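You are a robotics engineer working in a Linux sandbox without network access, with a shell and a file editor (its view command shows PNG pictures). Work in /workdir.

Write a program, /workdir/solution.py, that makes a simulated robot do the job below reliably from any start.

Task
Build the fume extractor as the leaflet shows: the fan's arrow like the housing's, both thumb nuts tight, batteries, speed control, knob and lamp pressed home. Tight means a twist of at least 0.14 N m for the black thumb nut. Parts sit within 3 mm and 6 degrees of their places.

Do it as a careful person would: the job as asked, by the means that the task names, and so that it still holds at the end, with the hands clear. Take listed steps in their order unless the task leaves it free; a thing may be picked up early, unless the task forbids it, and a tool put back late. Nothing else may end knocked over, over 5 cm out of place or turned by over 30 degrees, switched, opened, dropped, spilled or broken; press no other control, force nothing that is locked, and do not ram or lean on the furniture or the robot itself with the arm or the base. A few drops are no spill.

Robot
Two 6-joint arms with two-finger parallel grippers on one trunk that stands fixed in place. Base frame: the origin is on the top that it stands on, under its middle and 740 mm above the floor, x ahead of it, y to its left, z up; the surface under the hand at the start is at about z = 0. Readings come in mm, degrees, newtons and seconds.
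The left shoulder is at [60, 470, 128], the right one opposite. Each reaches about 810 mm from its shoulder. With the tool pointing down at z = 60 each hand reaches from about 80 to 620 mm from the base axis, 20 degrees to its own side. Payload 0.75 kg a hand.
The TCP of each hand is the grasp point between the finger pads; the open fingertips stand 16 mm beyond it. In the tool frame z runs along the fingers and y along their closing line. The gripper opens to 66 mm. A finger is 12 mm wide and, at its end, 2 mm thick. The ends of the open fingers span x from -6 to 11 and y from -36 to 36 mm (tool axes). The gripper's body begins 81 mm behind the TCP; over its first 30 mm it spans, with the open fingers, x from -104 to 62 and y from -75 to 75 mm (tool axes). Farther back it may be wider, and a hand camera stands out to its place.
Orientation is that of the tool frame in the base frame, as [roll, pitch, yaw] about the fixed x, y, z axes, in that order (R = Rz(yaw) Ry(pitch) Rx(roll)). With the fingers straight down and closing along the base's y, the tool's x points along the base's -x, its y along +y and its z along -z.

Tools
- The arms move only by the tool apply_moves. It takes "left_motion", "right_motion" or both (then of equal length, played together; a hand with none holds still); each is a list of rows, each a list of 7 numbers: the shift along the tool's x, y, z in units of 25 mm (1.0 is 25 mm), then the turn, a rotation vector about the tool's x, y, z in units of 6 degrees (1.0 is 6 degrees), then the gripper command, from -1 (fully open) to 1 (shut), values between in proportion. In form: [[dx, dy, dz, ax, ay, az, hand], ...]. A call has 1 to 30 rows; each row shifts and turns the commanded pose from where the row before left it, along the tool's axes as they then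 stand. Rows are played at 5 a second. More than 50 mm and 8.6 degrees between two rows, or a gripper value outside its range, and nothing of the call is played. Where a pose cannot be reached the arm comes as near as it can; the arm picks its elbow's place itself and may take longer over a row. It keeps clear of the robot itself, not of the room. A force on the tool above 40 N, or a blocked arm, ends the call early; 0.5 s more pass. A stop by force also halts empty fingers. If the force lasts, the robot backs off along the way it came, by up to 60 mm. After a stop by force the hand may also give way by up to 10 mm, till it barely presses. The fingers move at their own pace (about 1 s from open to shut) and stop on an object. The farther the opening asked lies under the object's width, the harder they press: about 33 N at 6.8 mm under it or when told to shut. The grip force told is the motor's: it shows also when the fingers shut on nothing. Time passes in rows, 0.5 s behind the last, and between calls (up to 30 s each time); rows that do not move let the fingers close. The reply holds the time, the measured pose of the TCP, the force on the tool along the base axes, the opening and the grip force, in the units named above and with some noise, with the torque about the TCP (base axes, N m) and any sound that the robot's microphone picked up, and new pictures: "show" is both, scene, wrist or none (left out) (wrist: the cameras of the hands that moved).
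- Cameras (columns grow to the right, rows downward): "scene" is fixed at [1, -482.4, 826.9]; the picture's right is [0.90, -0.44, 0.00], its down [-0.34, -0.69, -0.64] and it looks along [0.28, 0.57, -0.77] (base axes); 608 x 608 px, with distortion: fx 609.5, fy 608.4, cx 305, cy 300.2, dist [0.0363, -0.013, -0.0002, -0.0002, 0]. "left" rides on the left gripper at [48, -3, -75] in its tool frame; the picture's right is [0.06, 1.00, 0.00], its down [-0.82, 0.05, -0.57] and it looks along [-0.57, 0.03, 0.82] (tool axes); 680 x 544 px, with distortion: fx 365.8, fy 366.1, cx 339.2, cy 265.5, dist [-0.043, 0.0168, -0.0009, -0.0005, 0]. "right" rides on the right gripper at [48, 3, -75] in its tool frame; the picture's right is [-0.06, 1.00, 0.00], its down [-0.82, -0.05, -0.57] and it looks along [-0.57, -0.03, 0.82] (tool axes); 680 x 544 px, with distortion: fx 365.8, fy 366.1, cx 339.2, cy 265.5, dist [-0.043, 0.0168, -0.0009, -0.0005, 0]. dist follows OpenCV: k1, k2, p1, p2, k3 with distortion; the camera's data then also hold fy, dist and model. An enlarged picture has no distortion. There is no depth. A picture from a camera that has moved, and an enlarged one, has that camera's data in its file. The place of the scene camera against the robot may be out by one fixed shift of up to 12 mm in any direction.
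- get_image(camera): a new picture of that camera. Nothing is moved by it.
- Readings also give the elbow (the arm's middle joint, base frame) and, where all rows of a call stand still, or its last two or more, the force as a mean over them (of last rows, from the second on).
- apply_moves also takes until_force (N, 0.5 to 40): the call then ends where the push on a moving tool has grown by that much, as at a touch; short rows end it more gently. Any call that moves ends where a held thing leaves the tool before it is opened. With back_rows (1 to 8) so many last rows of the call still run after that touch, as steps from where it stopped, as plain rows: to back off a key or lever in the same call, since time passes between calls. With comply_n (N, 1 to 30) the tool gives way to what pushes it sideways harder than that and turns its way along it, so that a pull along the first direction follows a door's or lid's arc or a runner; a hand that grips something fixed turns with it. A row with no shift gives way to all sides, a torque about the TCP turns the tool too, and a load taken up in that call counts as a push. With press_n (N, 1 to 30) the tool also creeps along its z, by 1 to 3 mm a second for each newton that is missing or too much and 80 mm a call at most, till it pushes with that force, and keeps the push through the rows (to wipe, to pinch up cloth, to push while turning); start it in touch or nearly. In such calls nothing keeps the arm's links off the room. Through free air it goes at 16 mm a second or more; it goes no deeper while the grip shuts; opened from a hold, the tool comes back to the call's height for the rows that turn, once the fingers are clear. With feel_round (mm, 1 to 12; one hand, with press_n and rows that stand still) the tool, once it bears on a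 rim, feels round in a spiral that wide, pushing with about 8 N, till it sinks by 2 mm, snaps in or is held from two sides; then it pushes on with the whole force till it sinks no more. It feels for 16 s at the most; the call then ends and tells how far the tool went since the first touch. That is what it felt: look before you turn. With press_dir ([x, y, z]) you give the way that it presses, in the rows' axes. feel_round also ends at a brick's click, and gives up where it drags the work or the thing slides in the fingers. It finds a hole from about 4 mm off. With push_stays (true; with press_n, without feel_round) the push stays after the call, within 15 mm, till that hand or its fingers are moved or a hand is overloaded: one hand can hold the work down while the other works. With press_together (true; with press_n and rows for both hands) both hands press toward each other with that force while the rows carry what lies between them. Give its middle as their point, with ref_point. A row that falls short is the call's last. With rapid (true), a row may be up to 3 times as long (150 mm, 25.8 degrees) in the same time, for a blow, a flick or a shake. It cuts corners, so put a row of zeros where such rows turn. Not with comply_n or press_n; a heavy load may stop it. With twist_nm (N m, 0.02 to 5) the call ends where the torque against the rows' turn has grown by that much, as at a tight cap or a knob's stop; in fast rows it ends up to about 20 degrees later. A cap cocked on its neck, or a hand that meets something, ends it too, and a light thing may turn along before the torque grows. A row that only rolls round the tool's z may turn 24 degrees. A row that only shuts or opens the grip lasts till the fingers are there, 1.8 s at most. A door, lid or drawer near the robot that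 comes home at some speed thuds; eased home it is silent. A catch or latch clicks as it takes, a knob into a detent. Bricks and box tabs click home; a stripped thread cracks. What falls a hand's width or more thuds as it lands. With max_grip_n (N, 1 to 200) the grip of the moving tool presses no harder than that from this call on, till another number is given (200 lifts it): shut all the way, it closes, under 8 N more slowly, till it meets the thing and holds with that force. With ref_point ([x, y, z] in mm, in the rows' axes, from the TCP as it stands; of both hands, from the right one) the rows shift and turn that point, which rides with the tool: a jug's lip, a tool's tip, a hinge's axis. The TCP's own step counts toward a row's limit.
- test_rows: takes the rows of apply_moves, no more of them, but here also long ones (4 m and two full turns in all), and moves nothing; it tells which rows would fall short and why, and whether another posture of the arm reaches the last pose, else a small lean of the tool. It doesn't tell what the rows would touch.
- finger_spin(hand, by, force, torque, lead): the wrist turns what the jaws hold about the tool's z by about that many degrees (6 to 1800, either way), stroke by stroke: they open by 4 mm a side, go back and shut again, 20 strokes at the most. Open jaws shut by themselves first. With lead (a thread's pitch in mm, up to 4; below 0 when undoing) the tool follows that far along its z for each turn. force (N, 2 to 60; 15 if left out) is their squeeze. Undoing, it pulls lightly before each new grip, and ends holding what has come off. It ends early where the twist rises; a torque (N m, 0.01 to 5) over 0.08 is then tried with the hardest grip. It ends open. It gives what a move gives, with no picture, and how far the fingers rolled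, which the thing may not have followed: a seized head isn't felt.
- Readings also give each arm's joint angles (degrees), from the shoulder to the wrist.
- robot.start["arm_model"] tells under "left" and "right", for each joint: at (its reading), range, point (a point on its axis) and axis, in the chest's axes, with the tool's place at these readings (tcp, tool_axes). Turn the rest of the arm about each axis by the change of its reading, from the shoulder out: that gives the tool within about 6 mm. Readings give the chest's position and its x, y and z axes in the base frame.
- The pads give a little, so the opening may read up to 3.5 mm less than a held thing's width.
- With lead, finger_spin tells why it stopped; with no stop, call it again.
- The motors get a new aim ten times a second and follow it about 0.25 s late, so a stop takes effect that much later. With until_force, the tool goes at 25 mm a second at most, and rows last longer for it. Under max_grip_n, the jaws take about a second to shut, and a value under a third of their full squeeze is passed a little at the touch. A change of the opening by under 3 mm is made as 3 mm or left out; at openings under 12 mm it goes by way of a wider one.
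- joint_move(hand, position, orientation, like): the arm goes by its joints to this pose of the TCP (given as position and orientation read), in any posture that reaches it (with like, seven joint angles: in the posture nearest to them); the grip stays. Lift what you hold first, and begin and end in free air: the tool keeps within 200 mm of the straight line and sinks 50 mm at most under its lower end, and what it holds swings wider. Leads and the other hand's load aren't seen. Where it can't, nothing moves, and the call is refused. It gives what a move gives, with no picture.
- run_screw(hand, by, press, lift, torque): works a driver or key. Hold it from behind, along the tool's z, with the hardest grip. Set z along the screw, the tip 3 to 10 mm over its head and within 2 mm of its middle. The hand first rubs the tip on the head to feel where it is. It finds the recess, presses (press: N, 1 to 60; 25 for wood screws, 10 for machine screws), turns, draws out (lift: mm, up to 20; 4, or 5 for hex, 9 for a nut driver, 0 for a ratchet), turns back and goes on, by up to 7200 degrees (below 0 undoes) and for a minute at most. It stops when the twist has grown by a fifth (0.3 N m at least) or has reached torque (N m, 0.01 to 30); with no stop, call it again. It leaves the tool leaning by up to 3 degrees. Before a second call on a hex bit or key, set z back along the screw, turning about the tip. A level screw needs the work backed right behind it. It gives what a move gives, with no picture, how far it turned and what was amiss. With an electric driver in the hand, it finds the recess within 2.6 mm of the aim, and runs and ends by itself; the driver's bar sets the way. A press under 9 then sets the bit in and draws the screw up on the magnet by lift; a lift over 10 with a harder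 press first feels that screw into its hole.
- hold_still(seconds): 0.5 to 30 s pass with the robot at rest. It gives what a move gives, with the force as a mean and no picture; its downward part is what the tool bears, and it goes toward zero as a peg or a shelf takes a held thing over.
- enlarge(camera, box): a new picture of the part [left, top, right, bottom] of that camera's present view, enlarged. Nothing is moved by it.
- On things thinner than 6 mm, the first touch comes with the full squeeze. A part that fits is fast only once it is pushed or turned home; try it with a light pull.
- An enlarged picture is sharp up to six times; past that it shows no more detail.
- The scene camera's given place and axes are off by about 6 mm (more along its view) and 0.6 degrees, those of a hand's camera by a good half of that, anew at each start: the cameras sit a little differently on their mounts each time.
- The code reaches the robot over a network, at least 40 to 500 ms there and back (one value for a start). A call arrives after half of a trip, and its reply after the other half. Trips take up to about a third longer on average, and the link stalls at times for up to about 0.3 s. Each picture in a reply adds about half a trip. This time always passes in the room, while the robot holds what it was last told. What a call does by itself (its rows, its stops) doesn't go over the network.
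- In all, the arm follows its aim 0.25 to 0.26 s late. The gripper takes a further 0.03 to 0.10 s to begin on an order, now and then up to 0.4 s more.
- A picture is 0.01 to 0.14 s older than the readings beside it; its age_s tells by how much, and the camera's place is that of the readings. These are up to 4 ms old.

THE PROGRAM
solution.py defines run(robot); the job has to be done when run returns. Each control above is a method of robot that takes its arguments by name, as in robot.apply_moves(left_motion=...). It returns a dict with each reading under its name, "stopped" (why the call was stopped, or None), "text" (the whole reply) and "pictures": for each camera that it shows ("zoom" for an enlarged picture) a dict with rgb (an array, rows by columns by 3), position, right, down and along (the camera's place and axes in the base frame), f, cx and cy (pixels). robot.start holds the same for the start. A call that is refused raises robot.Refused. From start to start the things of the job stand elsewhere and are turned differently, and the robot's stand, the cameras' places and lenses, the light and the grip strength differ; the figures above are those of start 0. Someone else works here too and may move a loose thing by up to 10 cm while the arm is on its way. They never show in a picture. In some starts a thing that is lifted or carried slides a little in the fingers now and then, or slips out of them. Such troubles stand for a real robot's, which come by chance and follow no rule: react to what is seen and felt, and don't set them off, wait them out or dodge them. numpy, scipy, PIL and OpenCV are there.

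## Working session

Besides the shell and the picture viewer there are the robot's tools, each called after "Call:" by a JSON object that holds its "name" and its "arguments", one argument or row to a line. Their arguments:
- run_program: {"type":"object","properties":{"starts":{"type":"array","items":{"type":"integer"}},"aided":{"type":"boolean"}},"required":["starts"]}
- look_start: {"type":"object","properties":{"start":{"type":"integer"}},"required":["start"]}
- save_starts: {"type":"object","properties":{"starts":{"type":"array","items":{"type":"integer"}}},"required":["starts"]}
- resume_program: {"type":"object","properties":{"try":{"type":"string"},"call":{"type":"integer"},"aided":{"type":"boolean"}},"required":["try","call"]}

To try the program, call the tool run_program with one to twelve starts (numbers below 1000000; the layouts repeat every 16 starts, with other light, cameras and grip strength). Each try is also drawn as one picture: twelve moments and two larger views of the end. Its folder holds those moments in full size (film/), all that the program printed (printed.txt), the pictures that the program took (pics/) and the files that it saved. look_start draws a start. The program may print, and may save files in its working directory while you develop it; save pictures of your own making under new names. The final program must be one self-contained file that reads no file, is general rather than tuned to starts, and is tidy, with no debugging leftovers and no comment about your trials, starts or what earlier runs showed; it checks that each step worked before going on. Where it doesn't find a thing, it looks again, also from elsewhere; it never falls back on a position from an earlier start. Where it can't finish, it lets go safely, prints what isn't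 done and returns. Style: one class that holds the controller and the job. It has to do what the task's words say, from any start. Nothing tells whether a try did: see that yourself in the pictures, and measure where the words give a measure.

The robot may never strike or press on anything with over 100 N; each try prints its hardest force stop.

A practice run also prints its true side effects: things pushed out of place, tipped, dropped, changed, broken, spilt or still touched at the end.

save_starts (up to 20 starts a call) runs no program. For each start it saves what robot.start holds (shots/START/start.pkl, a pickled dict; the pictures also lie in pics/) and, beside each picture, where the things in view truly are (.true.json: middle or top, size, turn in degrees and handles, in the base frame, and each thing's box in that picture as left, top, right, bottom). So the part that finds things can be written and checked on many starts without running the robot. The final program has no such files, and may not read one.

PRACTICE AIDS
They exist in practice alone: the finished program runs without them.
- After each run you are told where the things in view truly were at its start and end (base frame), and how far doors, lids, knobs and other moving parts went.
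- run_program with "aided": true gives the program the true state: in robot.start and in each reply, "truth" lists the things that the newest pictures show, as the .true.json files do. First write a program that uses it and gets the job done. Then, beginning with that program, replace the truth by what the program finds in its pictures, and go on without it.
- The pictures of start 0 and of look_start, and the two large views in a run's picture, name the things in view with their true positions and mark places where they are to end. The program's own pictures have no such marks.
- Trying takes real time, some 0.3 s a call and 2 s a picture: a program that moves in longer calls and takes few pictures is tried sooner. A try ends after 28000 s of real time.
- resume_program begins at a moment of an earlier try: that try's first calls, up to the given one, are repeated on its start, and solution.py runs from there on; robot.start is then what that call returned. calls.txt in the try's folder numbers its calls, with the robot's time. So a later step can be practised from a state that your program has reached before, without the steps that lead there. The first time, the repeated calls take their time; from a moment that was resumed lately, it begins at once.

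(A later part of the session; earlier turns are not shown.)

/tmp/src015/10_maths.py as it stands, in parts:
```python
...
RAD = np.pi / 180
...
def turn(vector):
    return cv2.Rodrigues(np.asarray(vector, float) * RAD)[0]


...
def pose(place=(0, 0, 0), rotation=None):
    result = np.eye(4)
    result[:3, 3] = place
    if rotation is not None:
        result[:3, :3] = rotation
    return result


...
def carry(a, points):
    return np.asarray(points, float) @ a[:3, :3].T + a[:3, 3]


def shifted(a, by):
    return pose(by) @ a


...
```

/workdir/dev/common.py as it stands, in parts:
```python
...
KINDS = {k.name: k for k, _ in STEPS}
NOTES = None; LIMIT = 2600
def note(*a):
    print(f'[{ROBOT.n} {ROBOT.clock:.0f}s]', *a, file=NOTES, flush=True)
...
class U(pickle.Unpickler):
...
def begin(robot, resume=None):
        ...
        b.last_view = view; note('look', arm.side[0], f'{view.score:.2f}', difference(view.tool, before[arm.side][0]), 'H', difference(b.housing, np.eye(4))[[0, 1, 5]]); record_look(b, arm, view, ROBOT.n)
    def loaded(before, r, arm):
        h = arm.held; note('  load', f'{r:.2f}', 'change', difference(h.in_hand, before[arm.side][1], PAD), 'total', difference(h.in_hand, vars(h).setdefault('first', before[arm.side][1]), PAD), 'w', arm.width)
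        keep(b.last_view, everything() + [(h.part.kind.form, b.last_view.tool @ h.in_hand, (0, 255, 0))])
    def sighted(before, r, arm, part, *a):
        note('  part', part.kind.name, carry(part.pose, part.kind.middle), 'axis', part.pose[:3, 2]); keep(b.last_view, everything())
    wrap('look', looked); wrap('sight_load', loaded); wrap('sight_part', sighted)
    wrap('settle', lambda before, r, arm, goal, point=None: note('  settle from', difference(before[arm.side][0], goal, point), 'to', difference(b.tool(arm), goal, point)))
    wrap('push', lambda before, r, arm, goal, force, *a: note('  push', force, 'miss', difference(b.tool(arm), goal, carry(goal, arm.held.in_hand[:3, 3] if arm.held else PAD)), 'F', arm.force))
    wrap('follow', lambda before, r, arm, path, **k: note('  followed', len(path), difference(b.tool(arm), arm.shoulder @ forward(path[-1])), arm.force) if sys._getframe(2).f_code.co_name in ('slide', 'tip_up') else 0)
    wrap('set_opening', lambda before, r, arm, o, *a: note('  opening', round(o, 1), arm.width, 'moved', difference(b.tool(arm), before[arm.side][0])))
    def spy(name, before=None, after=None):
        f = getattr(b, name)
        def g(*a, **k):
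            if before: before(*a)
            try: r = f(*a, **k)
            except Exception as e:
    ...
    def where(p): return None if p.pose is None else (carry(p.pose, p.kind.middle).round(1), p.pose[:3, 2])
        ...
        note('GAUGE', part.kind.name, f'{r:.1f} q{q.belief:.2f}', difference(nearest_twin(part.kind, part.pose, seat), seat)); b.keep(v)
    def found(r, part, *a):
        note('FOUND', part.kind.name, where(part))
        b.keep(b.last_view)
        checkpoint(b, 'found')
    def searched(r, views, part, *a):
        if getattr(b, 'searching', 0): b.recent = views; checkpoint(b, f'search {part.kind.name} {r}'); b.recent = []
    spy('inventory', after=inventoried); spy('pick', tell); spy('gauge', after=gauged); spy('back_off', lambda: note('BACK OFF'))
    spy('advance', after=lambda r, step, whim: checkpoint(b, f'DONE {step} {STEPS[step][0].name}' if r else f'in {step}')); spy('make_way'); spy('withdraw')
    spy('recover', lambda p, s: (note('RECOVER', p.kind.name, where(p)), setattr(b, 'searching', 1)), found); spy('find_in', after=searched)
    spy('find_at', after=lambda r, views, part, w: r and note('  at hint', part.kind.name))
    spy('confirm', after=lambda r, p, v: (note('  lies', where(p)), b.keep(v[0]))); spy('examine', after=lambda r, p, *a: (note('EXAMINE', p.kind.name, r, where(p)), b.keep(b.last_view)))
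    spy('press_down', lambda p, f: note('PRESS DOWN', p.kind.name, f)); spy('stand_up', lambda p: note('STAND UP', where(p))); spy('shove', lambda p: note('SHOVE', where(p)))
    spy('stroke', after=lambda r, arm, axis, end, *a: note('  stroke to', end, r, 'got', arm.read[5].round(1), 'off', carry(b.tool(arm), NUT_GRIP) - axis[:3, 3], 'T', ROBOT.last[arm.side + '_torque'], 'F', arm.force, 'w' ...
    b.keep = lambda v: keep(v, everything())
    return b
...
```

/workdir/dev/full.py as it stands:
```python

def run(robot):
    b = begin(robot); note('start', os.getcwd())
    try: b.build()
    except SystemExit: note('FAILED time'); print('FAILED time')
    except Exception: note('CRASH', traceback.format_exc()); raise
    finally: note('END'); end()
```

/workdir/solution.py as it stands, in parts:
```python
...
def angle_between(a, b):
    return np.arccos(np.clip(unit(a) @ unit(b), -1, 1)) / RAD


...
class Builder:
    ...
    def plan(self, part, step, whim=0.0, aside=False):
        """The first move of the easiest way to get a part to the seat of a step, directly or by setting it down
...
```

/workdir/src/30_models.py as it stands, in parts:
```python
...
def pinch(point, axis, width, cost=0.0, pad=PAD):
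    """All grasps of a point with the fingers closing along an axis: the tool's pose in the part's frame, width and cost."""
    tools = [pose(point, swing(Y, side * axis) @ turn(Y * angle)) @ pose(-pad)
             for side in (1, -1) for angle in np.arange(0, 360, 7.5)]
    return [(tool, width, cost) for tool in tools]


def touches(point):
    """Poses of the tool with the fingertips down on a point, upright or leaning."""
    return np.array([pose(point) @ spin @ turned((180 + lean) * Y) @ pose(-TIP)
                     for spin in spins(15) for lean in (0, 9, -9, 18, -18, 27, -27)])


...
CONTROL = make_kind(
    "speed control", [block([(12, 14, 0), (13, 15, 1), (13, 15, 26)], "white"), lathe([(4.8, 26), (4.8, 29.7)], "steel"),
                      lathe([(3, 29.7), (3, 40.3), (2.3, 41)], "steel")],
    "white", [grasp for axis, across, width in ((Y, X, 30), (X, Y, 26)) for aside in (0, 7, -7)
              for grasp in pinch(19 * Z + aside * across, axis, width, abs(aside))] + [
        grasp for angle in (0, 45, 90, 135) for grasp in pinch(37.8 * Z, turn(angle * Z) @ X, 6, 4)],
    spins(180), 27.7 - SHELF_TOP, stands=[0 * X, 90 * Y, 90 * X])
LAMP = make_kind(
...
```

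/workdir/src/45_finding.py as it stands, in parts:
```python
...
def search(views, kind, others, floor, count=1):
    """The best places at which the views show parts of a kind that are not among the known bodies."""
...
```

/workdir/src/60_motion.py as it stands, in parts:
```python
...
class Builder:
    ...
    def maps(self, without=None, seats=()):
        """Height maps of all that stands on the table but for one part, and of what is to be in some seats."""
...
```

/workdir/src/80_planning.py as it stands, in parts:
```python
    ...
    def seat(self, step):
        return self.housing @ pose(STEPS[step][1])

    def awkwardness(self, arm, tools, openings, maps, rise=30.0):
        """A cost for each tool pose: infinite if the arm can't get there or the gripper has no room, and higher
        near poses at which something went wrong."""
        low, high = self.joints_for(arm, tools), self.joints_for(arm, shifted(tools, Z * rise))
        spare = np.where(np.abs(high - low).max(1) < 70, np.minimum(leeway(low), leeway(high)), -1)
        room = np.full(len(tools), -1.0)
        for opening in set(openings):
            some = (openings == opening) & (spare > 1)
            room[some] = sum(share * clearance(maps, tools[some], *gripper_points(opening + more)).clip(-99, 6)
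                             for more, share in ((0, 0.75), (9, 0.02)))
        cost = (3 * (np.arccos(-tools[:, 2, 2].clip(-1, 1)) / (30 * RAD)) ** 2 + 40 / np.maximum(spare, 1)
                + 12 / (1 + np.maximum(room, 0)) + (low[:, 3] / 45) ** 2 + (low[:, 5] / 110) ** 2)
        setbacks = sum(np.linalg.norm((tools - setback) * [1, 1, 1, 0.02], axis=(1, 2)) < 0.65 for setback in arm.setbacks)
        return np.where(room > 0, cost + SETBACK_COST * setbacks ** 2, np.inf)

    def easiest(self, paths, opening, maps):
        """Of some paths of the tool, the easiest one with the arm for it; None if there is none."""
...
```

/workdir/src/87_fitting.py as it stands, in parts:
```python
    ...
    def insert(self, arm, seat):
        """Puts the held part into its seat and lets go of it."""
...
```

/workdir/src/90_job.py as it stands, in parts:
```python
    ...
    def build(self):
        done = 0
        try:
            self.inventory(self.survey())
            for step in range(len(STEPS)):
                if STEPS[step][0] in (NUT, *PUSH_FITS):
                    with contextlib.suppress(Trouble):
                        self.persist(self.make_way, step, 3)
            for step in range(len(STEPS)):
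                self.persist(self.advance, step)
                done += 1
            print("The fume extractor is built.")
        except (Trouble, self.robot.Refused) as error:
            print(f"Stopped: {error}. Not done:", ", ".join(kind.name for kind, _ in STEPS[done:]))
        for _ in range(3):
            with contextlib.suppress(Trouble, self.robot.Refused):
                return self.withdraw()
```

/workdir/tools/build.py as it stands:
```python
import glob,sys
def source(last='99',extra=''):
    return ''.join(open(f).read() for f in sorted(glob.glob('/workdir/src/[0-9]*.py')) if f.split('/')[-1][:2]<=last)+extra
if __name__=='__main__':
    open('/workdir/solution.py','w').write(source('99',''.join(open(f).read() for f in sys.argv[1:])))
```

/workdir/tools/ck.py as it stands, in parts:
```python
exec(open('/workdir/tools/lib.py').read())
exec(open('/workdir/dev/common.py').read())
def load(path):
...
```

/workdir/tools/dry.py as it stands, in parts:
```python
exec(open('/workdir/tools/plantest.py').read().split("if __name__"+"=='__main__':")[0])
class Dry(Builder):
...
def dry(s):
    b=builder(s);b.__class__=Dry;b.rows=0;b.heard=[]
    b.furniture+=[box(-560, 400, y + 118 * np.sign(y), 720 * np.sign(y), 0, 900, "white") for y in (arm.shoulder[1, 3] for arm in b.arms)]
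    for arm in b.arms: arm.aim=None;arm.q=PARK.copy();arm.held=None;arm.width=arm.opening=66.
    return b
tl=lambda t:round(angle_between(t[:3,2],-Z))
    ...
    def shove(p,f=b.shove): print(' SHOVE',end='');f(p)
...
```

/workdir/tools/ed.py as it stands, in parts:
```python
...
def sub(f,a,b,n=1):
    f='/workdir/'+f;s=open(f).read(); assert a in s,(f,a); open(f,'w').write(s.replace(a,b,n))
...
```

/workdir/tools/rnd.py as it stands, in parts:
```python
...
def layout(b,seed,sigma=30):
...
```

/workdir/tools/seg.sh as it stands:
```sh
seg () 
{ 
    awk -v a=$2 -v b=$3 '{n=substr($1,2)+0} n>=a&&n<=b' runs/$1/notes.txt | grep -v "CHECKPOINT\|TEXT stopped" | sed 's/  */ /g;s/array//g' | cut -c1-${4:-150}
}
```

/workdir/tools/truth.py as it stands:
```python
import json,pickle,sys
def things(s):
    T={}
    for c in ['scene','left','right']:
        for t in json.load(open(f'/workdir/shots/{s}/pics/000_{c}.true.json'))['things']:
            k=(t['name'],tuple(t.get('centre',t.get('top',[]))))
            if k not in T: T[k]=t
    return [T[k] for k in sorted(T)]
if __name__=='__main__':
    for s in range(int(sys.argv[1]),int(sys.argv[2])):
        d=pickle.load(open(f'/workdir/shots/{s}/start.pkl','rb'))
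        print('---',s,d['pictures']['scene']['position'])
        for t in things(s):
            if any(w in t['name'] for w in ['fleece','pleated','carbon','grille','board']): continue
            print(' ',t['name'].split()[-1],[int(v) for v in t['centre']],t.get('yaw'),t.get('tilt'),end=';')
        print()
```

```bash
cd /workdir && cat > tools/ins.py <<'E'
import sys,glob,re,collections
S=collections.defaultdict(list)
for run in sys.argv[1:]:
  for f in sorted(glob.glob(f'/workdir/runs/{run}_*/notes.txt')):
    cur=None
    for l in open(f):
        m=re.search(r'PLAN (.*) (left|right) w ([\d.]+) tilt (\d+) -> (\d+) (seat|\[)',l)
        if m: cur=[f.split('start')[1].split('/')[0],m[2][0]+m[3],f'{m[4]}>{m[5]}',0,''];S[m[1]].append(cur) if m[6]=='seat' else 0
        elif cur and 'push 2.0' in l: cur[3]+=1
        elif cur and 'TROUBLE' in l: cur[4]+='!'
        elif cur and 'PRESS DOWN' in l: cur[4]+='p'
for k,v in S.items():
    print(k,len(v),'first-go',sum(c[3]==1 and '!' not in c[4] for c in v),'pressed',sum('p' in c[4] for c in v),':',' '.join(f'[{c[0]} {c[1]} {c[2]} x{c[3]}{c[4]}]' for c in v if c[3]!=1 or '!' in c[4] or k=='speed control'))
E
python3 tools/ins.py 017 018; . tools/seg.sh; seg 018_start21 759 800 150 | grep -v " look " | head -20
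```

```text
fan 12 first-go 10 pressed 1 : [10 l25 8>7 x2] [19 r25 8>7 x2]
fleece filter 12 first-go 12 pressed 0 : 
pleated filter 12 first-go 12 pressed 0 : 
carbon filter 12 first-go 12 pressed 0 : 
grille 24 first-go 23 pressed 0 : [16 l22 15>15 x2]
lid 12 first-go 12 pressed 0 : 
thumb nut 25 first-go 18 pressed 0 : [10 r21.4 0>0 x9!] [10 r21.4 4>4 x2] [2 r21.4 3>3 x2] [6 r21.4 3>3 x1!] [9 r21.4 0>0 x3] [19 r21.4 0>0 x1!] [21 r21.4 0>0 x2]
battery 21 first-go 19 pressed 7 : [6 r20 8>8 x5] [23 l20 8>7 x1p!!!!!!!!]
speed control 16 first-go 5 pressed 10 : [1 r6 56>34 x0!] [1 r6 56>34 x0!] [1 r6 60>30 x0!] [1 r30 49>41 x3p] [10 r30 53>37 x2p] [2 r6 56>34 x1p] [4 r6 4>4 x1!!] [4 r6 3>18 x5p] [6 r6 52>37 x0!] [6 r30 53>37 x1p] [9 l6 4>4 x1p] [16 l30 45>45 x2p] [19 r6 45>45 x1p] [21 r6 53>38 x1!] [21 l6 7>18 x5p] [27 r30 48>42 x1p]
lamp 11 first-go 6 pressed 9 : [10 r18.0 40>48 x2p] [2 r18.0 40>48 x5p] [16 r18.0 28>64 x9!] [21 r18.0 42>63 x8p] [27 r18.0 41>45 x3p]
knob 11 first-go 5 pressed 10 : [10 l19.5 4>4 x2p] [2 r19.5 42>48 x3p] [4 r19.5 11>11 x0!] [4 r19.5 11>11 x3p] [9 r19.5 11>11 x2p] [19 r19.5 4>4 x3pp]
[759 1855s] load 0.95 change [ 0. -0.01 0. -0.16 0.26 -0.43] total [-0.08 -0.03 -1.57 -1.05 2.11 -2.22] w 4.5
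[765 1862s] settle from [ 0.45 1.17 -1.45 0.04 0.19 0.74] to [ 0.13 -0.37 0.22 -0.07 0. -0.1 ]
[766 1865s] push 2.0 miss [-0.12 0.05 -0.88 0.22 -0.02 0. ] F [ 1.2 -2.5 7.2]
[767 1866s] push 4.0 miss [-0.29 -0.83 2.69 -0.07 -0.22 -0.2 ] F [-1.8 -1.2 10. ]
[771 1873s] opening 22 21.3 moved [-0.12 -0.2 -0.1 -0.09 0.2 0.16]
[773 1876s] GAUGE speed control 2.2 q0.81 [-0.98 -0.17 2.21 0.06 0.02 0.11]
[773 1876s] PRESS DOWN speed control 30.0
[779 1891s] settle from [-0.69 1.56 -1.98 0.43 0.17 -0.17] to [ 0.09 -0.6 1.34 -0.12 -0.09 0.04]
[780 1893s] push 5.0 miss [-0.26 -1.03 1.25 -0.26 0.08 -0.08] F [-0.5 -2.9 10.3]
[781 1896s] TEXT heard: snap
[785 1903s] GAUGE speed control 1.4 q0.83 [-0.07 0.43 1.43 -0.55 0.25 0.11]
[785 1903s] PLAN lamp right w 18.0 tilt 42 -> 63 seat cost 41
[788 1917s] part lamp [-137.61 -143.91 14.73] axis [-0.94 -0.22 -0.25]
[790 1920s] part lamp [-137.46 -143.98 14.82] axis [-0.94 -0.23 -0.25]
[790 1920s] settle from [ 0.55 -0.19 -0.3 -0.11 -0.26 -0.71] to [ 0.55 -0.19 -0.3 -0.11 -0.26 -0.71]
[792 1924s] settle from [ 1.04 0.01 0.31 -0.1 -0.04 -0.1 ] to [ 0.26 -0.1 0.39 0.01 -0.01 -0.14]
[793 1925s] opening 0 16.4 moved [-0.09 -0.1 0. 0. -0. 0.1 ]
[797 1936s] load 0.72 change [ 0.45 -0.36 -0.04 -0.09 0.36 0.46] total [ 0.45 -0.36 -0.04 -0.09 0.36 0.46] w 16.4
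[799 1940s] load 0.73 change [ 0.07 -0.14 -0.23 -0.09 -0.24 0.45] total [ 0.53 -0.5 -0.26 -0.18 0.12 0.91] w 16.4
```

```bash
cd /workdir && . tools/seg.sh; seg 018_start16 750 900 140 | grep "PLAN\|push\|load\|TROUBLE\|snap" | sed 's/change.*total/total/' | head -50; seg 018_start21 797 880 140 | grep "push\|look" | sed 's/H \[.*//' | head -30
```

```text
[752 2095s] PLAN lamp right w 18.0 tilt 28 -> 64 seat cost 59
[765 2127s] load 0.70 total [-0.22 0.11 -1.2 0.07 -0.21 0.4 ] w 16.7
[767 2131s] load 0.70 total [-0.11 0.15 -1.34 0.03 -0.21 0.23] w 16.7
[769 2136s] push 2.0 miss [ 2.23 1.87 7.07 0.99 -0.93 0.16] F [-2.7 -0.9 13.1]
[770 2138s] load 0.72 total [ 0.14 0.2 -1.79 -0.1 -4.07 -0.38] w 16.7
[772 2141s] load 0.73 total [ 0.14 0.21 -1.8 -0.11 -4.06 -0.44] w 16.7
[777 2149s] push 2.0 miss [ 1.67 1.31 7.56 0.99 -0.97 -0.09] F [-1.2 0.2 11. ]
[778 2150s] load 0.74 total [ 0.23 0.21 -1.98 -0.13 -6.43 -0.48] w 16.7
[780 2153s] load 0.73 total [ 0.23 0.22 -2. -0.14 -6.46 -0.52] w 16.7
[783 2159s] push 2.0 miss [ 1.48 2.03 7.57 0.94 -0.9 -0.02] F [-2.1 -5. 12.9]
[784 2160s] load 0.75 total [ 0.3 0.23 -2.1 -0.14 -9.24 -0.52] w 16.7
[786 2163s] load 0.74 total [ 0.31 0.24 -2.15 -0.17 -9.33 -0.59] w 16.7
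[793 2174s] push 2.0 miss [-1.28 2.05 11.43 0.33 -0.87 0.32] F [-5.3 -7. 30.8]
[794 2175s] load 0.73 total [ 0.31 0.23 -2.13 -0.13 -9.34 -0.38] w 16.7
[796 2178s] load 0.73 total [ 0.3 0.26 -2.08 -0.15 -9.3 -0.44] w 16.7
[803 2188s] push 2.0 miss [-0.2 1.3 10.65 0.25 -0.62 0.25] F [ -4.4 -14.1 29.2]
[804 2190s] load 0.74 total [ 0.3 0.25 -2.08 -0.13 -9.3 -0.33] w 16.7
[806 2193s] load 0.73 total [ 0.29 0.25 -2.06 -0.13 -9.25 -0.31] w 16.7
[810 2200s] push 2.0 miss [-1.53 2.07 11.03 0.51 -0.69 0.5 ] F [ -4.6 -14. 30.2]
[811 2201s] load 0.73 total [ 0.29 0.24 -2.07 -0.11 -9.31 -0.19] w 16.7
[813 2204s] load 0.74 total [ 0.29 0.24 -2.04 -0.11 -9.32 -0.15] w 16.7
[816 2210s] push 2.0 miss [-0.32 1.8 11.05 0.48 -0.61 0.3 ] F [ -3.3 -17.1 24.3]
[817 2211s] load 0.73 total [ 0.28 0.24 -2.04 -0.11 -9.34 -0.1 ] w 16.7
[819 2214s] load 0.73 total [ 0.27 0.24 -2. -0.12 -9.28 -0.15] w 16.7
[821 2218s] push 2.0 miss [-1.08 2.59 11.65 0.38 -1. 0.76] F [-0.8 -8.3 27.1]
[822 2219s] load 0.73 total [ 0.27 0.24 -2.01 -0.12 -9.35 -0.12] w 16.7
[824 2223s] load 0.73 total [ 0.26 0.25 -1.99 -0.13 -9.3 -0.16] w 16.7
[830 2232s] push 2.0 miss [-0.68 2.13 11.54 0.43 -0.85 0.49] F [ -1.2 -17.3 27.2]
[831 2233s] load 0.70 total [ 0.27 0.23 -2.01 -0.1 -9.39 0.04] w 16.7
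[831 2233s] TROUBLE in advance Trouble('the lamp does not go into its seat') ['advance', 'carry_out', 'insert', 'enter']
[835 2246s] load 0.75 total [ 0.14 0.21 -1.88 -0.14 -9.46 -0.15] w 16.7
[837 2250s] push 1.5 miss [ 0.07 1.35 1.3 0.2 -0.15 0.38] F [0.9 0.8 9.4]
[840 2256s] PLAN lamp right w 18.0 tilt 3 -> 4 [ -88.33 -136.53 14.28] cost 80
[849 2278s] load 0.62 total [-1.77 0.06 5.45 -0.04 2.71 -0.25] w 16.7
[852 2284s] push 1.5 miss [-0.09 0.76 0.8 0.24 -0.06 0.24] F [-1.7 -3.3 5.1]
[860 2299s] PLAN lamp right w 18.0 tilt 38 -> 48 seat cost 28
[872 2331s] load 0.73 total [-0.28 0.33 -0.28 -0.29 0.43 0.71] w 16.5
[874 2335s] load 0.70 total [-0.32 0.41 -0.2 -0.22 0.48 0.52] w 16.5
[877 2341s] push 2.0 miss [ 0.25 -0.11 -3.18 0.04 -0.17 -0.15] F [0.4 0.9 3.7]
[878 2342s] load 0.72 total [-0.43 0.37 -0.02 -0.22 0.45 0.53] w 16.5
[879 2345s] TEXT heard: snap
[879 2345s] push 4.0 miss [ 0.73 0.2 2.1 0.14 -0.45 0.23] F [-0.8 -0.6 11.3]
[883 2351s] PLAN knob right w 19.5 tilt 4 -> 4 seat cost 10
[896 2383s] load 0.89 total [ 0.07 0.13 -1.24 0.11 0.39 0.02] w 18.9
[898 2387s] load 0.88 total [ 0.04 0.12 -1.21 0.18 0.7 0.03] w 18.9
[900 2391s] push 2.0 miss [-0.1 -0.96 -3.7 -0.24 0.19 -0.3 ] F [3.1 7.9 6.1]
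[797 1936s] look r 0.76 [ 0.33 -0.39 -0.17 -0.05 0.16 0.16] 
[799 1940s] look r 0.71 [ 0.22 -0.47 -0.22 -0.04 0.05 0.07] 
[805 1948s] push 2.0 miss [ 0.16 1.71 6.47 1.08 0.18 -0.05] F [-0.7 -5. 13.1]
[806 1949s] look r 0.71 [-0.05 -0.52 0.32 0.03 0.03 0.02] 
[808 1952s] look r 0.68 [ 0.1 -0.31 -0.24 0.09 0.13 0.08] 
[811 1957s] push 2.0 miss [-0.01 1.22 6.23 0.85 0.03 -0.08] F [-0.3 -4.1 11.8]
[812 1958s] look r 0.73 [-0. -0.53 0.46 0.09 -0. 0.11] 
[814 1961s] look r 0.73 [ 0.21 -0.32 -0.11 0.04 -0.01 0.09] 
[821 1970s] push 2.0 miss [ 0.56 0.95 7.35 1.1 0.3 -0.12] F [-3.9 -3.8 13.4]
[822 1972s] look r 0.75 [ 0.18 -0.15 0.07 -0.03 -0.04 -0.08] 
[824 1974s] look r 0.69 [-0.09 -0.17 0.12 0.06 -0.04 -0.01] 
[828 1980s] push 2.0 miss [0.04 1.3 7.69 0.89 0.34 0. ] F [-2.3 -4. 13. ]
[829 1981s] look r 0.73 [ 0.08 -0.23 0.07 -0.04 -0.01 0.03] 
[831 1984s] look r 0.71 [-0.09 -0.34 0.06 -0.05 0.01 0.06] 
[833 1989s] push 2.0 miss [ 0.72 1.19 6.42 0.85 0.17 -0.18] F [-0.2 -3.5 11. ]
[834 1990s] look r 0.80 [ 0.07 -0.05 -0.04 0.01 -0.06 0.1 ] 
[836 1993s] look r 0.73 [ 0.06 -0.26 0.18 0.07 -0.03 -0.07] 
[841 2001s] push 2.0 miss [-0.69 1.48 6.07 1.03 0.43 -0.13] F [-3.4 -6.4 10.5]
[842 2002s] look r 0.76 [-0.2 -0.09 0.3 -0.04 -0.11 0.04] 
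[844 2005s] look r 0.74 [ 0.16 0.04 -0.09 0.04 -0.04 0.11] 
[848 2012s] push 2.0 miss [ 1.6 2.03 7.75 1.2 0.11 -0.36] F [-3. -2.3 11.1]
[849 2013s] look r 0.75 [ 0.08 -0.56 0.52 -0. 0.01 0.02] 
[851 2016s] look r 0.73 [-0.11 -0.56 -0.21 -0.03 -0.01 -0.02] 
[858 2025s] push 2.0 miss [ 0.94 0.24 -1.19 0.18 -0.23 -0.08] F [1.1 0.5 3.3]
[859 2026s] look r 0.75 [-0.04 -0.17 0.2 -0.08 0.03 0.03] 
[860 2029s] push 4.0 miss [ 0.95 -0.53 2.58 0.49 0.28 -0.01] F [-5.1 -7. 11.8]
[866 2040s] look r 0.97 [ 0. 0.1 0.3 0.04 -0.05 -0.09] 
[868 2045s] look r 0.57 [ 0.65 -0.77 0.73 -0.03 0.05 0.17] 
[871 2054s] look r 0.75 [-0.18 -0.41 -0.73 0.07 0.05 0.09] 
[873 2059s] push 5.0 miss [ 0.12 0.69 0.43 0.09 -0. 0.02] F [ 2.5 6.2 12.7]
```

```bash
cd /workdir && export OMP_NUM_THREADS=1 OPENBLAS_NUM_THREADS=1; cat > /tmp/e.py <<'E'
import sys;sys.path.insert(0,'/workdir/tools')
from ed import *
sub('src/30_models.py','''        grasp for angle in (0, 45, 90, 135) for grasp in pinch(37.8 * Z, turn(angle * Z) @ X, 6, 4)],''','''        grasp for angle in (0, 45, 90, 135) for grasp in pinch(37.8 * Z, turn(angle * Z) @ X, 6, 4)
        if grasp[0][2, 2] < -0.92],''')
sub('src/80_planning.py','''        cost = (3 * (np.arccos(-tools[:, 2, 2].clip(-1, 1)) / (30 * RAD)) ** 2 + 40 / np.maximum(spare, 1)
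                + 12 / (1 + np.maximum(room, 0)) + (low[:, 3] / 45) ** 2 + (low[:, 5] / 110) ** 2)
''','''        lean = np.arccos(-tools[:, 2, 2].clip(-1, 1)) / RAD
        cost = (3 * (lean / 30) ** 2 + 6 * np.maximum(lean - 53, 0) + 40 / np.maximum(spare, 1)
                + 12 / (1 + np.maximum(room, 0)) + (low[:, 3] / 45) ** 2 + (low[:, 5] / 110) ** 2)
''')
E
python3 /tmp/e.py; (python3 tools/rnd.py 0 12 > /tmp/r0 2>&1 )& python3 tools/dry.py 2 4 5 6 8 9 10 11 12 14 15 > /tmp/r1 2>&1; wait; cat /tmp/r0 | tr -d '\n' | sed 's/The fume extractor is built\.//g; s/==/\n/g; s/ fan| lid| thu| thu|/ ../g; s/\. */ /g'; echo;  cat /tmp/r1 | tr -d '\n' | sed 's/The fume extractor is built\.//g; s/==/\n/g' | sed -E 's/ (flee|plea|carb|gril|lid|thum):[^ ]* [0-9>|]*//g'
```

```text
 0    batr38>52 bat| batl8>8 batl37>53| sper0>0 sper48>42| lam| kno|    29 s
 1  TIP fanl34>52 fanr45>45   batr37>52 bat| batr45>45 bat| sper48>42| lamr11>11 lam| kno|    37 s
 2  fanr15>15   batr45>45 bat| batr0>0 batl38>52| sper48>42| lam| knor38>52|    29 s
 3    batr45>45 bat| batl8>8 batl37>52| sper0>0 sper48>42| lamr26>60| knor0>0 kno|    31 s
 4    batr38>52 bat| batl15>15 batl38>52| sper48>42| lam| kno|    24 s
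 5    batr37>52 bat| batr45>45 bat| sper4>4 sper48>42| lam| kno|    26 s
 6  SLIDE bat 18   batr38>52 bat| batr52>38 bat| sper48>42| lamr37>49| kno|    24 s
 7    batr38>52 bat| batr30>30 bat| sper0>0 sper48>42| lam| kno|    26 s
 8  SLIDE fan 9 TIP   batr38>52 bat| batl38>52| sper48>42| lam| kno|    20 s
 9  TIP fanl38>48 fanl42>48   batr38>52 bat| batl8>8 batl37>53| sper48>42| lamr8>8 lam| knor38>52|    30 s
 10    batr38>52 bat| batr0>0 bat| sper0>0 sper48>42| lamr34>52| knor48>42|    27 s
 11  fanl22>22   batr38>52 bat| batl0>0 batl38>52| sper0>0 sper48>42| lam| kno|    27 s

 2  batt:l38 0>0 fan:l25 7>8| batt:r38 37>53 batt:r20 7>8| batt:l38 38>52| spee:r30 48>42| lamp:r18 38>48| knob:r20 8>0 knob:r20 45>45|32 s 560 sim
 4  SHOVETraceback (most recent call last):  File "/workdir/tools/dry.py", line 34, in <module>    b.build()    ~~~~~~~^^  File "<string>", line 2196, in build  File "<string>", line 2171, in persist  File "<string>", line 2142, in make_way  File "<string>", line 2090, in next_move  File "/workdir/tools/dry.py", line 30, in shove    def shove(p,f=b.shove): print(' SHOVE',end='');f(p)                                                   ~^^^TypeError: 'list' object is not callable
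```

```bash
cd /workdir && export OMP_NUM_THREADS=1 OPENBLAS_NUM_THREADS=1; python3 - <<'E'
s=open('tools/dry.py').read()
s=s.replace("def shove(p,f=b.shove): print(' SHOVE',end='');f(p)","def shove(p,seats,f=b.shove): print(' SHOVE',p.kind.name,carry(p.pose,p.kind.middle),end='');r=f(p,seats);print(r,end='');return r")
open('tools/dry.py','w').write(s)
E
(python3 tools/dry.py 4 5 6 8 9  > /tmp/r0 2>&1 )& python3 tools/dry.py 10 11 12 14 15 > /tmp/r1 2>&1; wait; cat /tmp/r0 /tmp/r1 | tr -d '\n' | sed 's/The fume extractor is built\.//g; s/==/\n/g' | sed -E 's/ (flee|plea|carb|gril|lid|thum):[^ ]* [0-9>|]*//g'; echo; grep PLAN runs/017_start4/notes.txt | head -3;  grep "PLAN batt" runs/017_start4/notes.txt
```

```text
 4  SHOVE thumb nut [-13.28 258.48  18.7 ]Falsethumb nut: the thumb nut lies where it can't be graspedTraceback (most recent call last):  File "/workdir/tools/dry.py", line 34, in <module>    b.build()    ~~~~~~~^^  File "<string>", line 2196, in build  File "<string>", line 2169, in persist  File "<string>", line 1568, in recover  File "<string>", line 1458, in scanAttributeError: 'types.SimpleNamespace' object has no attribute 'lens'
 10  fan:l25 23>22 fan:l25 7>7| batt:r38 33>52 batt:r20 8>7| batt:r38 2>0 batt:l38 38>52| spee:r30 4>4 spee:r30 48>42 spee:r6 4>4| lamp:r18 39>48| knob:l20 4>4|28 s 584 sim
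 11  fan:l25 7>7| batt:l38 15>15 batt:l38 37>53 batt:l20 8>8| batt:r38 37>52 batt:l20 7>7| spee:r30 8>8 spee:r30 56>34| lamp:r18 41>45| knob:r20 4>4|33 s 588 sim
 12  SHOVE thumb nut [-148.09  -11.92    8.12]Falsethumb nut: the thumb nut lies where it can't be graspedTraceback (most recent call last):  File "/workdir/tools/dry.py", line 34, in <module>    b.build()    ~~~~~~~^^  File "<string>", line 2196, in build  File "<string>", line 2169, in persist  File "<string>", line 1568, in recover  File "<string>", line 1458, in scanAttributeError: 'types.SimpleNamespace' object has no attribute 'lens'
[71 217s] PLAN fan left w 25 tilt 8 -> 8 seat cost 10
[101 270s] PLAN fleece filter left w 22 tilt 0 -> 0 seat cost 9
[123 310s] PLAN pleated filter left w 22 tilt 0 -> 0 seat cost 9
[506 1234s] PLAN battery right w 38 tilt 53 -> 38 [ -55. -160.    8.] cost 85
[527 1280s] PLAN battery right w 20 tilt 7 -> 8 seat cost 8
[564 1348s] PLAN battery left w 38 tilt 0 -> 0 [ 47.5  184.69  18.  ] cost 80
[581 1384s] PLAN battery left w 38 tilt 37 -> 53 seat cost 30
```

```bash
cd /workdir && python3 - <<'E'
s=open('dev/common.py').read()
s=s.replace("arm.force","ROBOT.last[arm.side + '_force']").replace("LIMIT = 2600","LIMIT = 3200")
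s=s.replace("after=lambda r, step, whim: checkpoint","after=lambda r, step: checkpoint").replace("spy('shove', lambda p: note('SHOVE', where(p)))","spy('shove', lambda p, *a: note('SHOVE', p.kind.name, where(p)), lambda r, *a: note('SHOVED', r)); spy('slide', lambda p, plan: note('SLIDE', plan.arm.side, plan.opening, 'tilt', round(angle_between(plan.tools[0][:3, 2], -Z)), 'to', carry(plan.goal, p.kind.middle)))")
open('dev/common.py','w').write(s)
E
python3 tools/build.py dev/common.py dev/full.py && python3 -c "
import ast;ast.parse(open('solution.py').read())" && python3 -m pyflakes solution.py 2>&1 | head; grep -n "whim" src/*.py; cat tools/sumry.py | head -30
```

```text
python3.13: No module named pyflakes
import sys,glob,re,os
for d in sorted(glob.glob(f'/workdir/runs/{sys.argv[1]}_start*'),key=lambda s:int(s.split('start')[-1])):
    if sys.argv[2:] and d.split('start')[-1] not in sys.argv[2:]: continue
    if not os.path.exists(d+'/notes.txt'): continue
    L=open(d+'/notes.txt').read().splitlines(); out=[]; G=[]
    for l in L:
        m=re.match(r'\[(\d+) (\d+)s\] (.*)',l)
        if not m: continue
        n,t,x=m.groups()
        if x.startswith('GAUGE'): w=re.search(r'GAUGE (\w+)[a-z ]* (\S+) q(\S+)',x); G.append(f'{w[1][:3]}{w[2]}/{w[3][1:]}')
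        elif x.startswith('PRESS DOWN'): G.append('P')
        elif 'heard' in x: G.append('!'+x.split('heard:')[1].strip().replace('snap',''))
        elif x.startswith(('TROUBLE','FAILED','CRASH','FOUND','SHOVE','RECOVER')) or 'STOP' in x and 'twist' not in x and 'torque' not in x and 'left the tool' not in x: out.append(f'   [{n}] '+re.sub(r'array|\s+(?=\s)','',x)[:170])
    print(d.split('/')[-1],L[-1][:30],'done',sum('DONE' in l for l in L),'picks',sum('PLAN' in l for l in L),' '.join(G)); last=None
    for o in out:
        k=o.split('] ',1)[1][:60]
        if k!=last: print(o)
        last=k
```

```bash
cd /workdir && export OMP_NUM_THREADS=1 OPENBLAS_NUM_THREADS=1; cat > /tmp/o.py <<'E'
exec(open('/workdir/tools/rnd.py').read().split("if __name__"+"=='__main__':")[0])
for shift in (0,50,-50):
    b=dry(2);layout(b,1)
    for a in b.arms: a.shoulder=shifted(a.shoulder,shift*Y)
    for i,p in enumerate(b.parts):
        p.pose=b.seat(i)
        top, opening = (26.0, 15.0) if p.kind is CONTROL else (p.kind.form.high[2], 0.0)
        plan=b.easiest(touches(p.pose[:3,3]+top*Z)[:,None],opening,b.maps(p))
        print(p.kind.name[:4],plan and f'{plan.arm.side[0]}{tl(plan.tools[0])}/{plan.cost:.0f}',end=' ')
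    print()
E
python3 /tmp/o.py
```

```text
fan l9/4 flee l0/3 plea l0/3 carb l0/4 gril l0/3 gril r0/3 lid l9/4 thum None thum None batt l0/3 batt l0/3 spee l9/4 lamp r0/4 knob l0/5 
fan r0/3 flee r9/4 plea l9/4 carb r0/4 gril l0/4 gril r0/3 lid r9/4 thum None thum None batt r0/3 batt l0/3 spee r9/5 lamp r0/3 knob r9/5 
fan l0/3 flee l0/3 plea l0/3 carb l0/3 gril l0/3 gril l0/4 lid l0/4 thum None thum None batt l0/3 batt l0/3 spee l9/4 lamp l0/3 knob l9/5 
```

Call:
{"name": "run_program", "arguments": {
  "starts": [39,40,28,29,30,31]
}}

```text
start 39: the program ran to its end; ended at 1916 s after 823 calls; force stops 1, the hardest at 40 N; side effects: none; picture: runs/020_start39/film.png
truly, at the start (base frame, mm): intake grille middle [278.0, 377.0, 59.0], turned -90.0 degrees; fleece filter middle [278.0, 332.0, 59.0], turned -90.0 degrees; pleated filter middle [278.0, 284.0, 59.0], turned -90.0 degrees; carbon filter middle [278.0, 232.0, 59.0], turned -90.0 degrees; extractor fan middle [147.0, 198.0, 13.0], turned 97.0 degrees; intake grille middle [393.0, 377.0, 59.0], turned -90.0 degrees; extractor lid middle [403.0, 257.0, 30.0], turned -90.0 degrees; black thumb nut middle [226.0, -285.0, 14.0], turned -66.0 degrees; slide-in battery middle [419.0, -21.0, 18.0], turned -110.0 degrees; black thumb nut middle [126.0, -161.0, 6.0], turned 33.0 degrees; slide-in battery middle [335.0, -313.0, 18.0], turned 105.0 degrees; speed control middle [282.0, -169.0, 21.0], turned 89.0 degrees; speed knob middle [407.0, -101.0, 16.0], turned 118.0 degrees; pilot lamp middle [213.0, -230.0, 16.0], turned -132.0 degrees; extractor housing middle [306.0, 22.0, 67.0], turned -90.0 degrees; extractor work board middle [338.0, 32.0, 13.0], turned -90.0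 degrees
truly, at the end (base frame, mm): intake grille middle [332.0, -33.0, 61.0], turned -90.0 degrees; extractor fan middle [332.0, -6.0, 54.0], turned -90.0 degrees; extractor lid middle [332.0, 23.0, 116.0], turned -90.0 degrees; black thumb nut middle [288.0, 22.0, 120.0], turned -72.0 degrees; slide-in battery middle [254.0, 52.0, 53.0], turned -90.0 degrees; black thumb nut middle [377.0, 22.0, 120.0], turned -70.0 degrees; slide-in battery middle [255.0, 94.0, 53.0], turned 90.0 degrees; speed control middle [254.0, 0.0, 39.0], turned 90.0 degrees; speed knob middle [254.0, 0.0, 56.0], turned -141.0 degrees; pilot lamp middle [254.0, -48.0, 46.0], turned 14.0 degrees; blue work t-shirt middle [351.0, -477.0, 44.0], its own corners (two of the hem, then the upper outer ends) [[342.0, -383.0, 3.0], [370.0, -488.0, 2.0], [221.0, -396.0, 12.0], [410.0, -408.0, 1.0]], the middle of its top edge [318.0, -587.0, 5.0], 12% lying open
lamp: the lamp is not where it was
The fume extractor is built.

start 40: the program ran to its end; ended at 1663 s after 747 calls; force stops 0; side effects: none; picture: runs/020_start40/film.png
truly, at the start (base frame, mm): intake grille middle [278.0, 377.0, 59.0], turned -90.0 degrees; fleece filter middle [278.0, 332.0, 59.0], turned -90.0 degrees; pleated filter middle [278.0, 284.0, 59.0], turned -90.0 degrees; carbon filter middle [278.0, 232.0, 59.0], turned -90.0 degrees; extractor fan middle [184.0, 125.0, 40.0], turned 1.0 degrees; intake grille middle [393.0, 377.0, 59.0], turned -90.0 degrees; extractor lid middle [403.0, 257.0, 30.0], turned -90.0 degrees; black thumb nut middle [308.0, -212.0, 14.0], turned 79.0 degrees; slide-in battery middle [295.0, -123.0, 18.0], turned -158.0 degrees; black thumb nut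 middle [425.0, -237.0, 14.0], turned 20.0 degrees; slide-in battery middle [285.0, -319.0, 18.0], turned 2.0 degrees; speed control middle [382.0, -262.0, 21.0], turned 144.0 degrees; speed knob middle [500.0, -180.0, 10.0], turned 87.0 degrees; pilot lamp middle [200.0, -20.0, 16.0], turned 160.0 degrees; extractor housing middle [306.0, 22.0, 67.0], turned -90.0 degrees; extractor work board middle [338.0, 32.0, 13.0], turned -90.0 degrees
truly, at the end (base frame, mm): fleece filter middle [332.0, 60.0, 61.0], turned -90.0 degrees; intake grille middle [332.0, 77.0, 61.0], turned -90.0 degrees; extractor lid middle [332.0, 23.0, 116.0], turned -90.0 degrees; black thumb nut middle [288.0, 22.0, 120.0], turned 72.0 degrees; slide-in battery middle [254.0, 52.0, 53.0], turned -90.0 degrees; black thumb nut middle [377.0, 23.0, 120.0], turned 17.0 degrees; slide-in battery middle [254.0, 94.0, 53.0], turned 90.0 degrees; speed control middle [254.0, 0.0, 39.0], turned 90.0 degrees; speed knob middle [254.0, 0.0, 56.0], turned 9.0 degrees; pilot lamp middle [255.0, -48.0, 46.0], turned 142.0 degrees; blue work t-shirt middle [351.0, -477.0, 44.0], its own corners (two of the hem, then the upper outer ends) [[343.0, -383.0, 3.0], [370.0, -488.0, 2.0], [222.0, -396.0, 12.0], [410.0, -408.0, 1.0]], the middle of its top edge [319.0, -587.0, 5.0], 12% lying open
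The fume extractor is built.

start 28: the program ran to its end; ended at 2079 s after 954 calls; force stops 0; side effects: none; picture: runs/020_start28/film.png
truly, at the start (base frame, mm): intake grille middle [278.0, 377.0, 59.0], turned -90.0 degrees; fleece filter middle [278.0, 332.0, 59.0], turned -90.0 degrees; pleated filter middle [278.0, 284.0, 59.0], turned -90.0 degrees; carbon filter middle [278.0, 232.0, 59.0], turned -90.0 degrees; extractor fan middle [135.0, 7.0, 13.0], turned -122.0 degrees; intake grille middle [393.0, 377.0, 59.0], turned -90.0 degrees; extractor lid middle [403.0, 257.0, 30.0], turned -90.0 degrees; black thumb nut middle [205.0, -150.0, 14.0], turned 148.0 degrees; slide-in battery middle [439.0, 125.0, 18.0], turned 175.0 degrees; black thumb nut middle [253.0, -251.0, 14.0], turned -132.0 degrees; slide-in battery middle [402.0, -264.0, 18.0], turned 67.0 degrees; speed control middle [63.0, -136.0, 13.0], turned 56.0 degrees; speed knob middle [444.0, -186.0, 16.0], turned 102.0 degrees; pilot lamp middle [247.0, -137.0, 16.0], turned -115.0 degrees; extractor housing middle [306.0, 22.0, 67.0], turned -90.0 degrees; extractor work board middle [338.0, 32.0, 13.0], turned -90.0 degrees
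truly, at the end (base frame, mm): extractor lid middle [332.0, 22.0, 116.0], turned -91.0 degrees; black thumb nut middle [288.0, 23.0, 120.0], turned 152.0 degrees; slide-in battery middle [255.0, 94.0, 53.0], turned 90.0 degrees; black thumb nut middle [377.0, 22.0, 120.0], turned 94.0 degrees; slide-in battery middle [255.0, 52.0, 53.0], turned 90.0 degrees; speed control middle [254.0, 1.0, 39.0], turned 90.0 degrees; speed knob middle [254.0, 1.0, 56.0], turned -108.0 degrees; pilot lamp middle [254.0, -47.0, 46.0], turned 121.0 degrees; blue work t-shirt middle [351.0, -477.0, 44.0], its own corners (two of the hem, then the upper outer ends) [[343.0, -383.0, 3.0], [370.0, -488.0, 2.0], [222.0, -396.0, 12.0], [410.0, -408.0, 1.0]], the middle of its top edge [319.0, -587.0, 5.0], 12% lying open
fan: the fan did not stand up
fan: the fan's arrow can't be seen
thumb nut: the thumb nut is not tight
thumb nut: the thumb nut is not tight
The fume extractor is built.

start 29: the program ran to its end; ended at 1652 s after 686 calls; force stops 0; side effects: none; picture: runs/020_start29/film.png
truly, at the start (base frame, mm): intake grille middle [278.0, 377.0, 59.0], turned -90.0 degrees; fleece filter middle [278.0, 332.0, 59.0], turned -90.0 degrees; pleated filter middle [278.0, 284.0, 59.0], turned -90.0 degrees; carbon filter middle [278.0, 232.0, 59.0], turned -90.0 degrees; extractor fan middle [278.0, 174.0, 52.0], turned -90.0 degrees; intake grille middle [393.0, 377.0, 59.0], turned -90.0 degrees; extractor lid middle [403.0, 257.0, 30.0], turned -90.0 degrees; black thumb nut middle [200.0, -42.0, 14.0], turned 126.0 degrees; slide-in battery middle [422.0, -35.0, 18.0], turned -129.0 degrees; slide-in battery middle [220.0, -101.0, 18.0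], turned -173.0 degrees; speed control middle [447.0, -261.0, 21.0], turned 5.0 degrees; speed knob middle [468.0, -98.0, 16.0], turned 0.0 degrees; pilot lamp middle [274.0, -310.0, 16.0], turned -174.0 degrees; extractor housing middle [306.0, 22.0, 67.0], turned -90.0 degrees; extractor work board middle [338.0, 32.0, 13.0], turned -90.0 degrees; leaflet middle [606.0, -5.0, 133.0], turned -88.0 degrees
truly, at the end (base frame, mm): intake grille middle [334.0, -33.0, 61.0], turned -89.0 degrees; extractor fan middle [333.0, -6.0, 54.0], turned -89.0 degrees; extractor lid middle [332.0, 21.0, 116.0], turned -89.0 degrees; black thumb nut middle [377.0, 23.0, 120.0], turned -149.0 degrees; slide-in battery middle [254.0, 51.0, 53.0], turned 91.0 degrees; black thumb nut middle [288.0, 22.0, 120.0], turned -75.0 degrees; slide-in battery middle [254.0, 93.0, 54.0], turned 91.0 degrees; speed control middle [255.0, -1.0, 39.0], turned 90.0 degrees; speed knob middle [255.0, -1.0, 56.0], turned -119.0 degrees; pilot lamp middle [256.0, -49.0, 46.0], turned 117.0 degrees; blue work t-shirt middle [351.0, -477.0, 44.0], its own corners (two of the hem, then the upper outer ends) [[342.0, -383.0, 3.0], [370.0, -488.0, 2.0], [221.0, -396.0, 12.0], [410.0, -408.0, 1.0]], the middle of its top edge [318.0, -587.0, 5.0], 12% lying open
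knob: the knob is not where it was
The fume extractor is built.

start 30: the program ran to its end; ended at 2041 s after 794 calls; force stops 0; side effects: none; picture: runs/020_start30/film.png
truly, at the start (base frame, mm): intake grille middle [278.0, 377.0, 59.0], turned -90.0 degrees; fleece filter middle [278.0, 332.0, 59.0], turned -90.0 degrees; pleated filter middle [278.0, 284.0, 59.0], turned -90.0 degrees; carbon filter middle [278.0, 232.0, 59.0], turned -90.0 degrees; extractor fan middle [178.0, 326.0, 40.0], turned 1.0 degrees; intake grille middle [393.0, 377.0, 59.0], turned -90.0 degrees; extractor lid middle [403.0, 257.0, 30.0], turned -90.0 degrees; black thumb nut middle [96.0, -9.0, 6.0], turned -46.0 degrees; slide-in battery middle [451.0, -60.0, 18.0], turned 7.0 degrees; black thumb nut middle [372.0, -268.0, 14.0], turned 111.0 degrees; slide-in battery middle [339.0, -338.0, 18.0], turned -118.0 degrees; speed control middle [229.0, -309.0, 21.0], turned 52.0 degrees; speed knob middle [436.0, -156.0, 16.0], turned 72.0 degrees; pilot lamp middle [237.0, -224.0, 16.0], turned 152.0 degrees; extractor housing middle [306.0, 22.0, 67.0], turned -90.0 degrees; extractor work board middle [338.0, 32.0, 13.0], turned -90.0 degrees
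truly, at the end (base frame, mm): intake grille middle [332.0, -34.0, 61.0], turned -90.0 degrees; extractor fan middle [332.0, -6.0, 54.0], turned -90.0 degrees; extractor lid middle [333.0, 21.0, 116.0], turned -90.0 degrees; black thumb nut middle [377.0, 22.0, 120.0], turned 171.0 degrees; slide-in battery middle [254.0, 93.0, 53.0], turned 90.0 degrees; black thumb nut middle [288.0, 22.0, 120.0], turned 111.0 degrees; slide-in battery middle [254.0, 52.0, 53.0], turned -90.0 degrees; speed control middle [255.0, 0.0, 39.0], turned 90.0 degrees; speed knob middle [255.0, 0.0, 56.0], turned -149.0 degrees; pilot lamp middle [255.0, -48.0, 46.0], turned 148.0 degrees; blue work t-shirt middle [351.0, -477.0, 44.0], its own corners (two of the hem, then the upper outer ends) [[342.0, -383.0, 3.0], [370.0, -488.0, 2.0], [221.0, -396.0, 12.0], [410.0, -408.0, 1.0]], the middle of its top edge [318.0, -587.0, 5.0], 12% lying open
The fume extractor is built.

start 31: the program ran to its end; ended at 1729 s after 770 calls; force stops 0; side effects: none; picture: runs/020_start31/film.png
truly, at the start (base frame, mm): intake grille middle [278.0, 327.0, 59.0], turned -90.0 degrees; fleece filter middle [278.0, 282.0, 59.0], turned -90.0 degrees; pleated filter middle [278.0, 234.0, 59.0], turned -90.0 degrees; carbon filter middle [278.0, 182.0, 59.0], turned -90.0 degrees; extractor fan middle [169.0, 135.0, 40.0], turned 159.0 degrees; intake grille middle [393.0, 327.0, 59.0], turned -90.0 degrees; extractor lid middle [403.0, 239.0, 30.0], turned 15.0 degrees; black thumb nut middle [306.0, -282.0, 14.0], turned -4.0 degrees; slide-in battery middle [465.0, -54.0, 18.0], turned -57.0 degrees; black thumb nut middle [374.0, -348.0, 14.0], turned -114.0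 degrees; slide-in battery middle [428.0, -262.0, 18.0], turned -92.0 degrees; speed control middle [294.0, -378.0, 21.0], turned 126.0 degrees; speed knob middle [336.0, -214.0, 16.0], turned -65.0 degrees; pilot lamp middle [265.0, -279.0, 16.0], turned 165.0 degrees; extractor housing middle [306.0, -28.0, 67.0], turned -90.0 degrees; extractor work board middle [338.0, -18.0, 13.0], turned -90.0 degrees
truly, at the end (base frame, mm): fleece filter middle [334.0, 9.0, 61.0], turned -90.0 degrees; intake grille middle [333.0, 26.0, 61.0], turned -90.0 degrees; extractor lid middle [333.0, -28.0, 116.0], turned -90.0 degrees; black thumb nut middle [378.0, -28.0, 120.0], turned -46.0 degrees; slide-in battery middle [255.0, 43.0, 53.0], turned 90.0 degrees; black thumb nut middle [289.0, -28.0, 120.0], turned -140.0 degrees; slide-in battery middle [255.0, 2.0, 53.0], turned -90.0 degrees; speed control middle [255.0, -50.0, 39.0], turned 90.0 degrees; speed knob middle [255.0, -50.0, 56.0], turned 68.0 degrees; pilot lamp middle [255.0, -98.0, 46.0], turned 147.0 degrees; blue work t-shirt middle [352.0, -527.0, 43.0], its own corners (two of the hem, then the upper outer ends) [[343.0, -433.0, 3.0], [370.0, -538.0, 2.0], [221.0, -447.0, 12.0], [410.0, -458.0, 1.0]], the middle of its top edge [319.0, -637.0, 5.0], 12% lying open
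thumb nut: the thumb nut is not where it was
The fume extractor is built.
```

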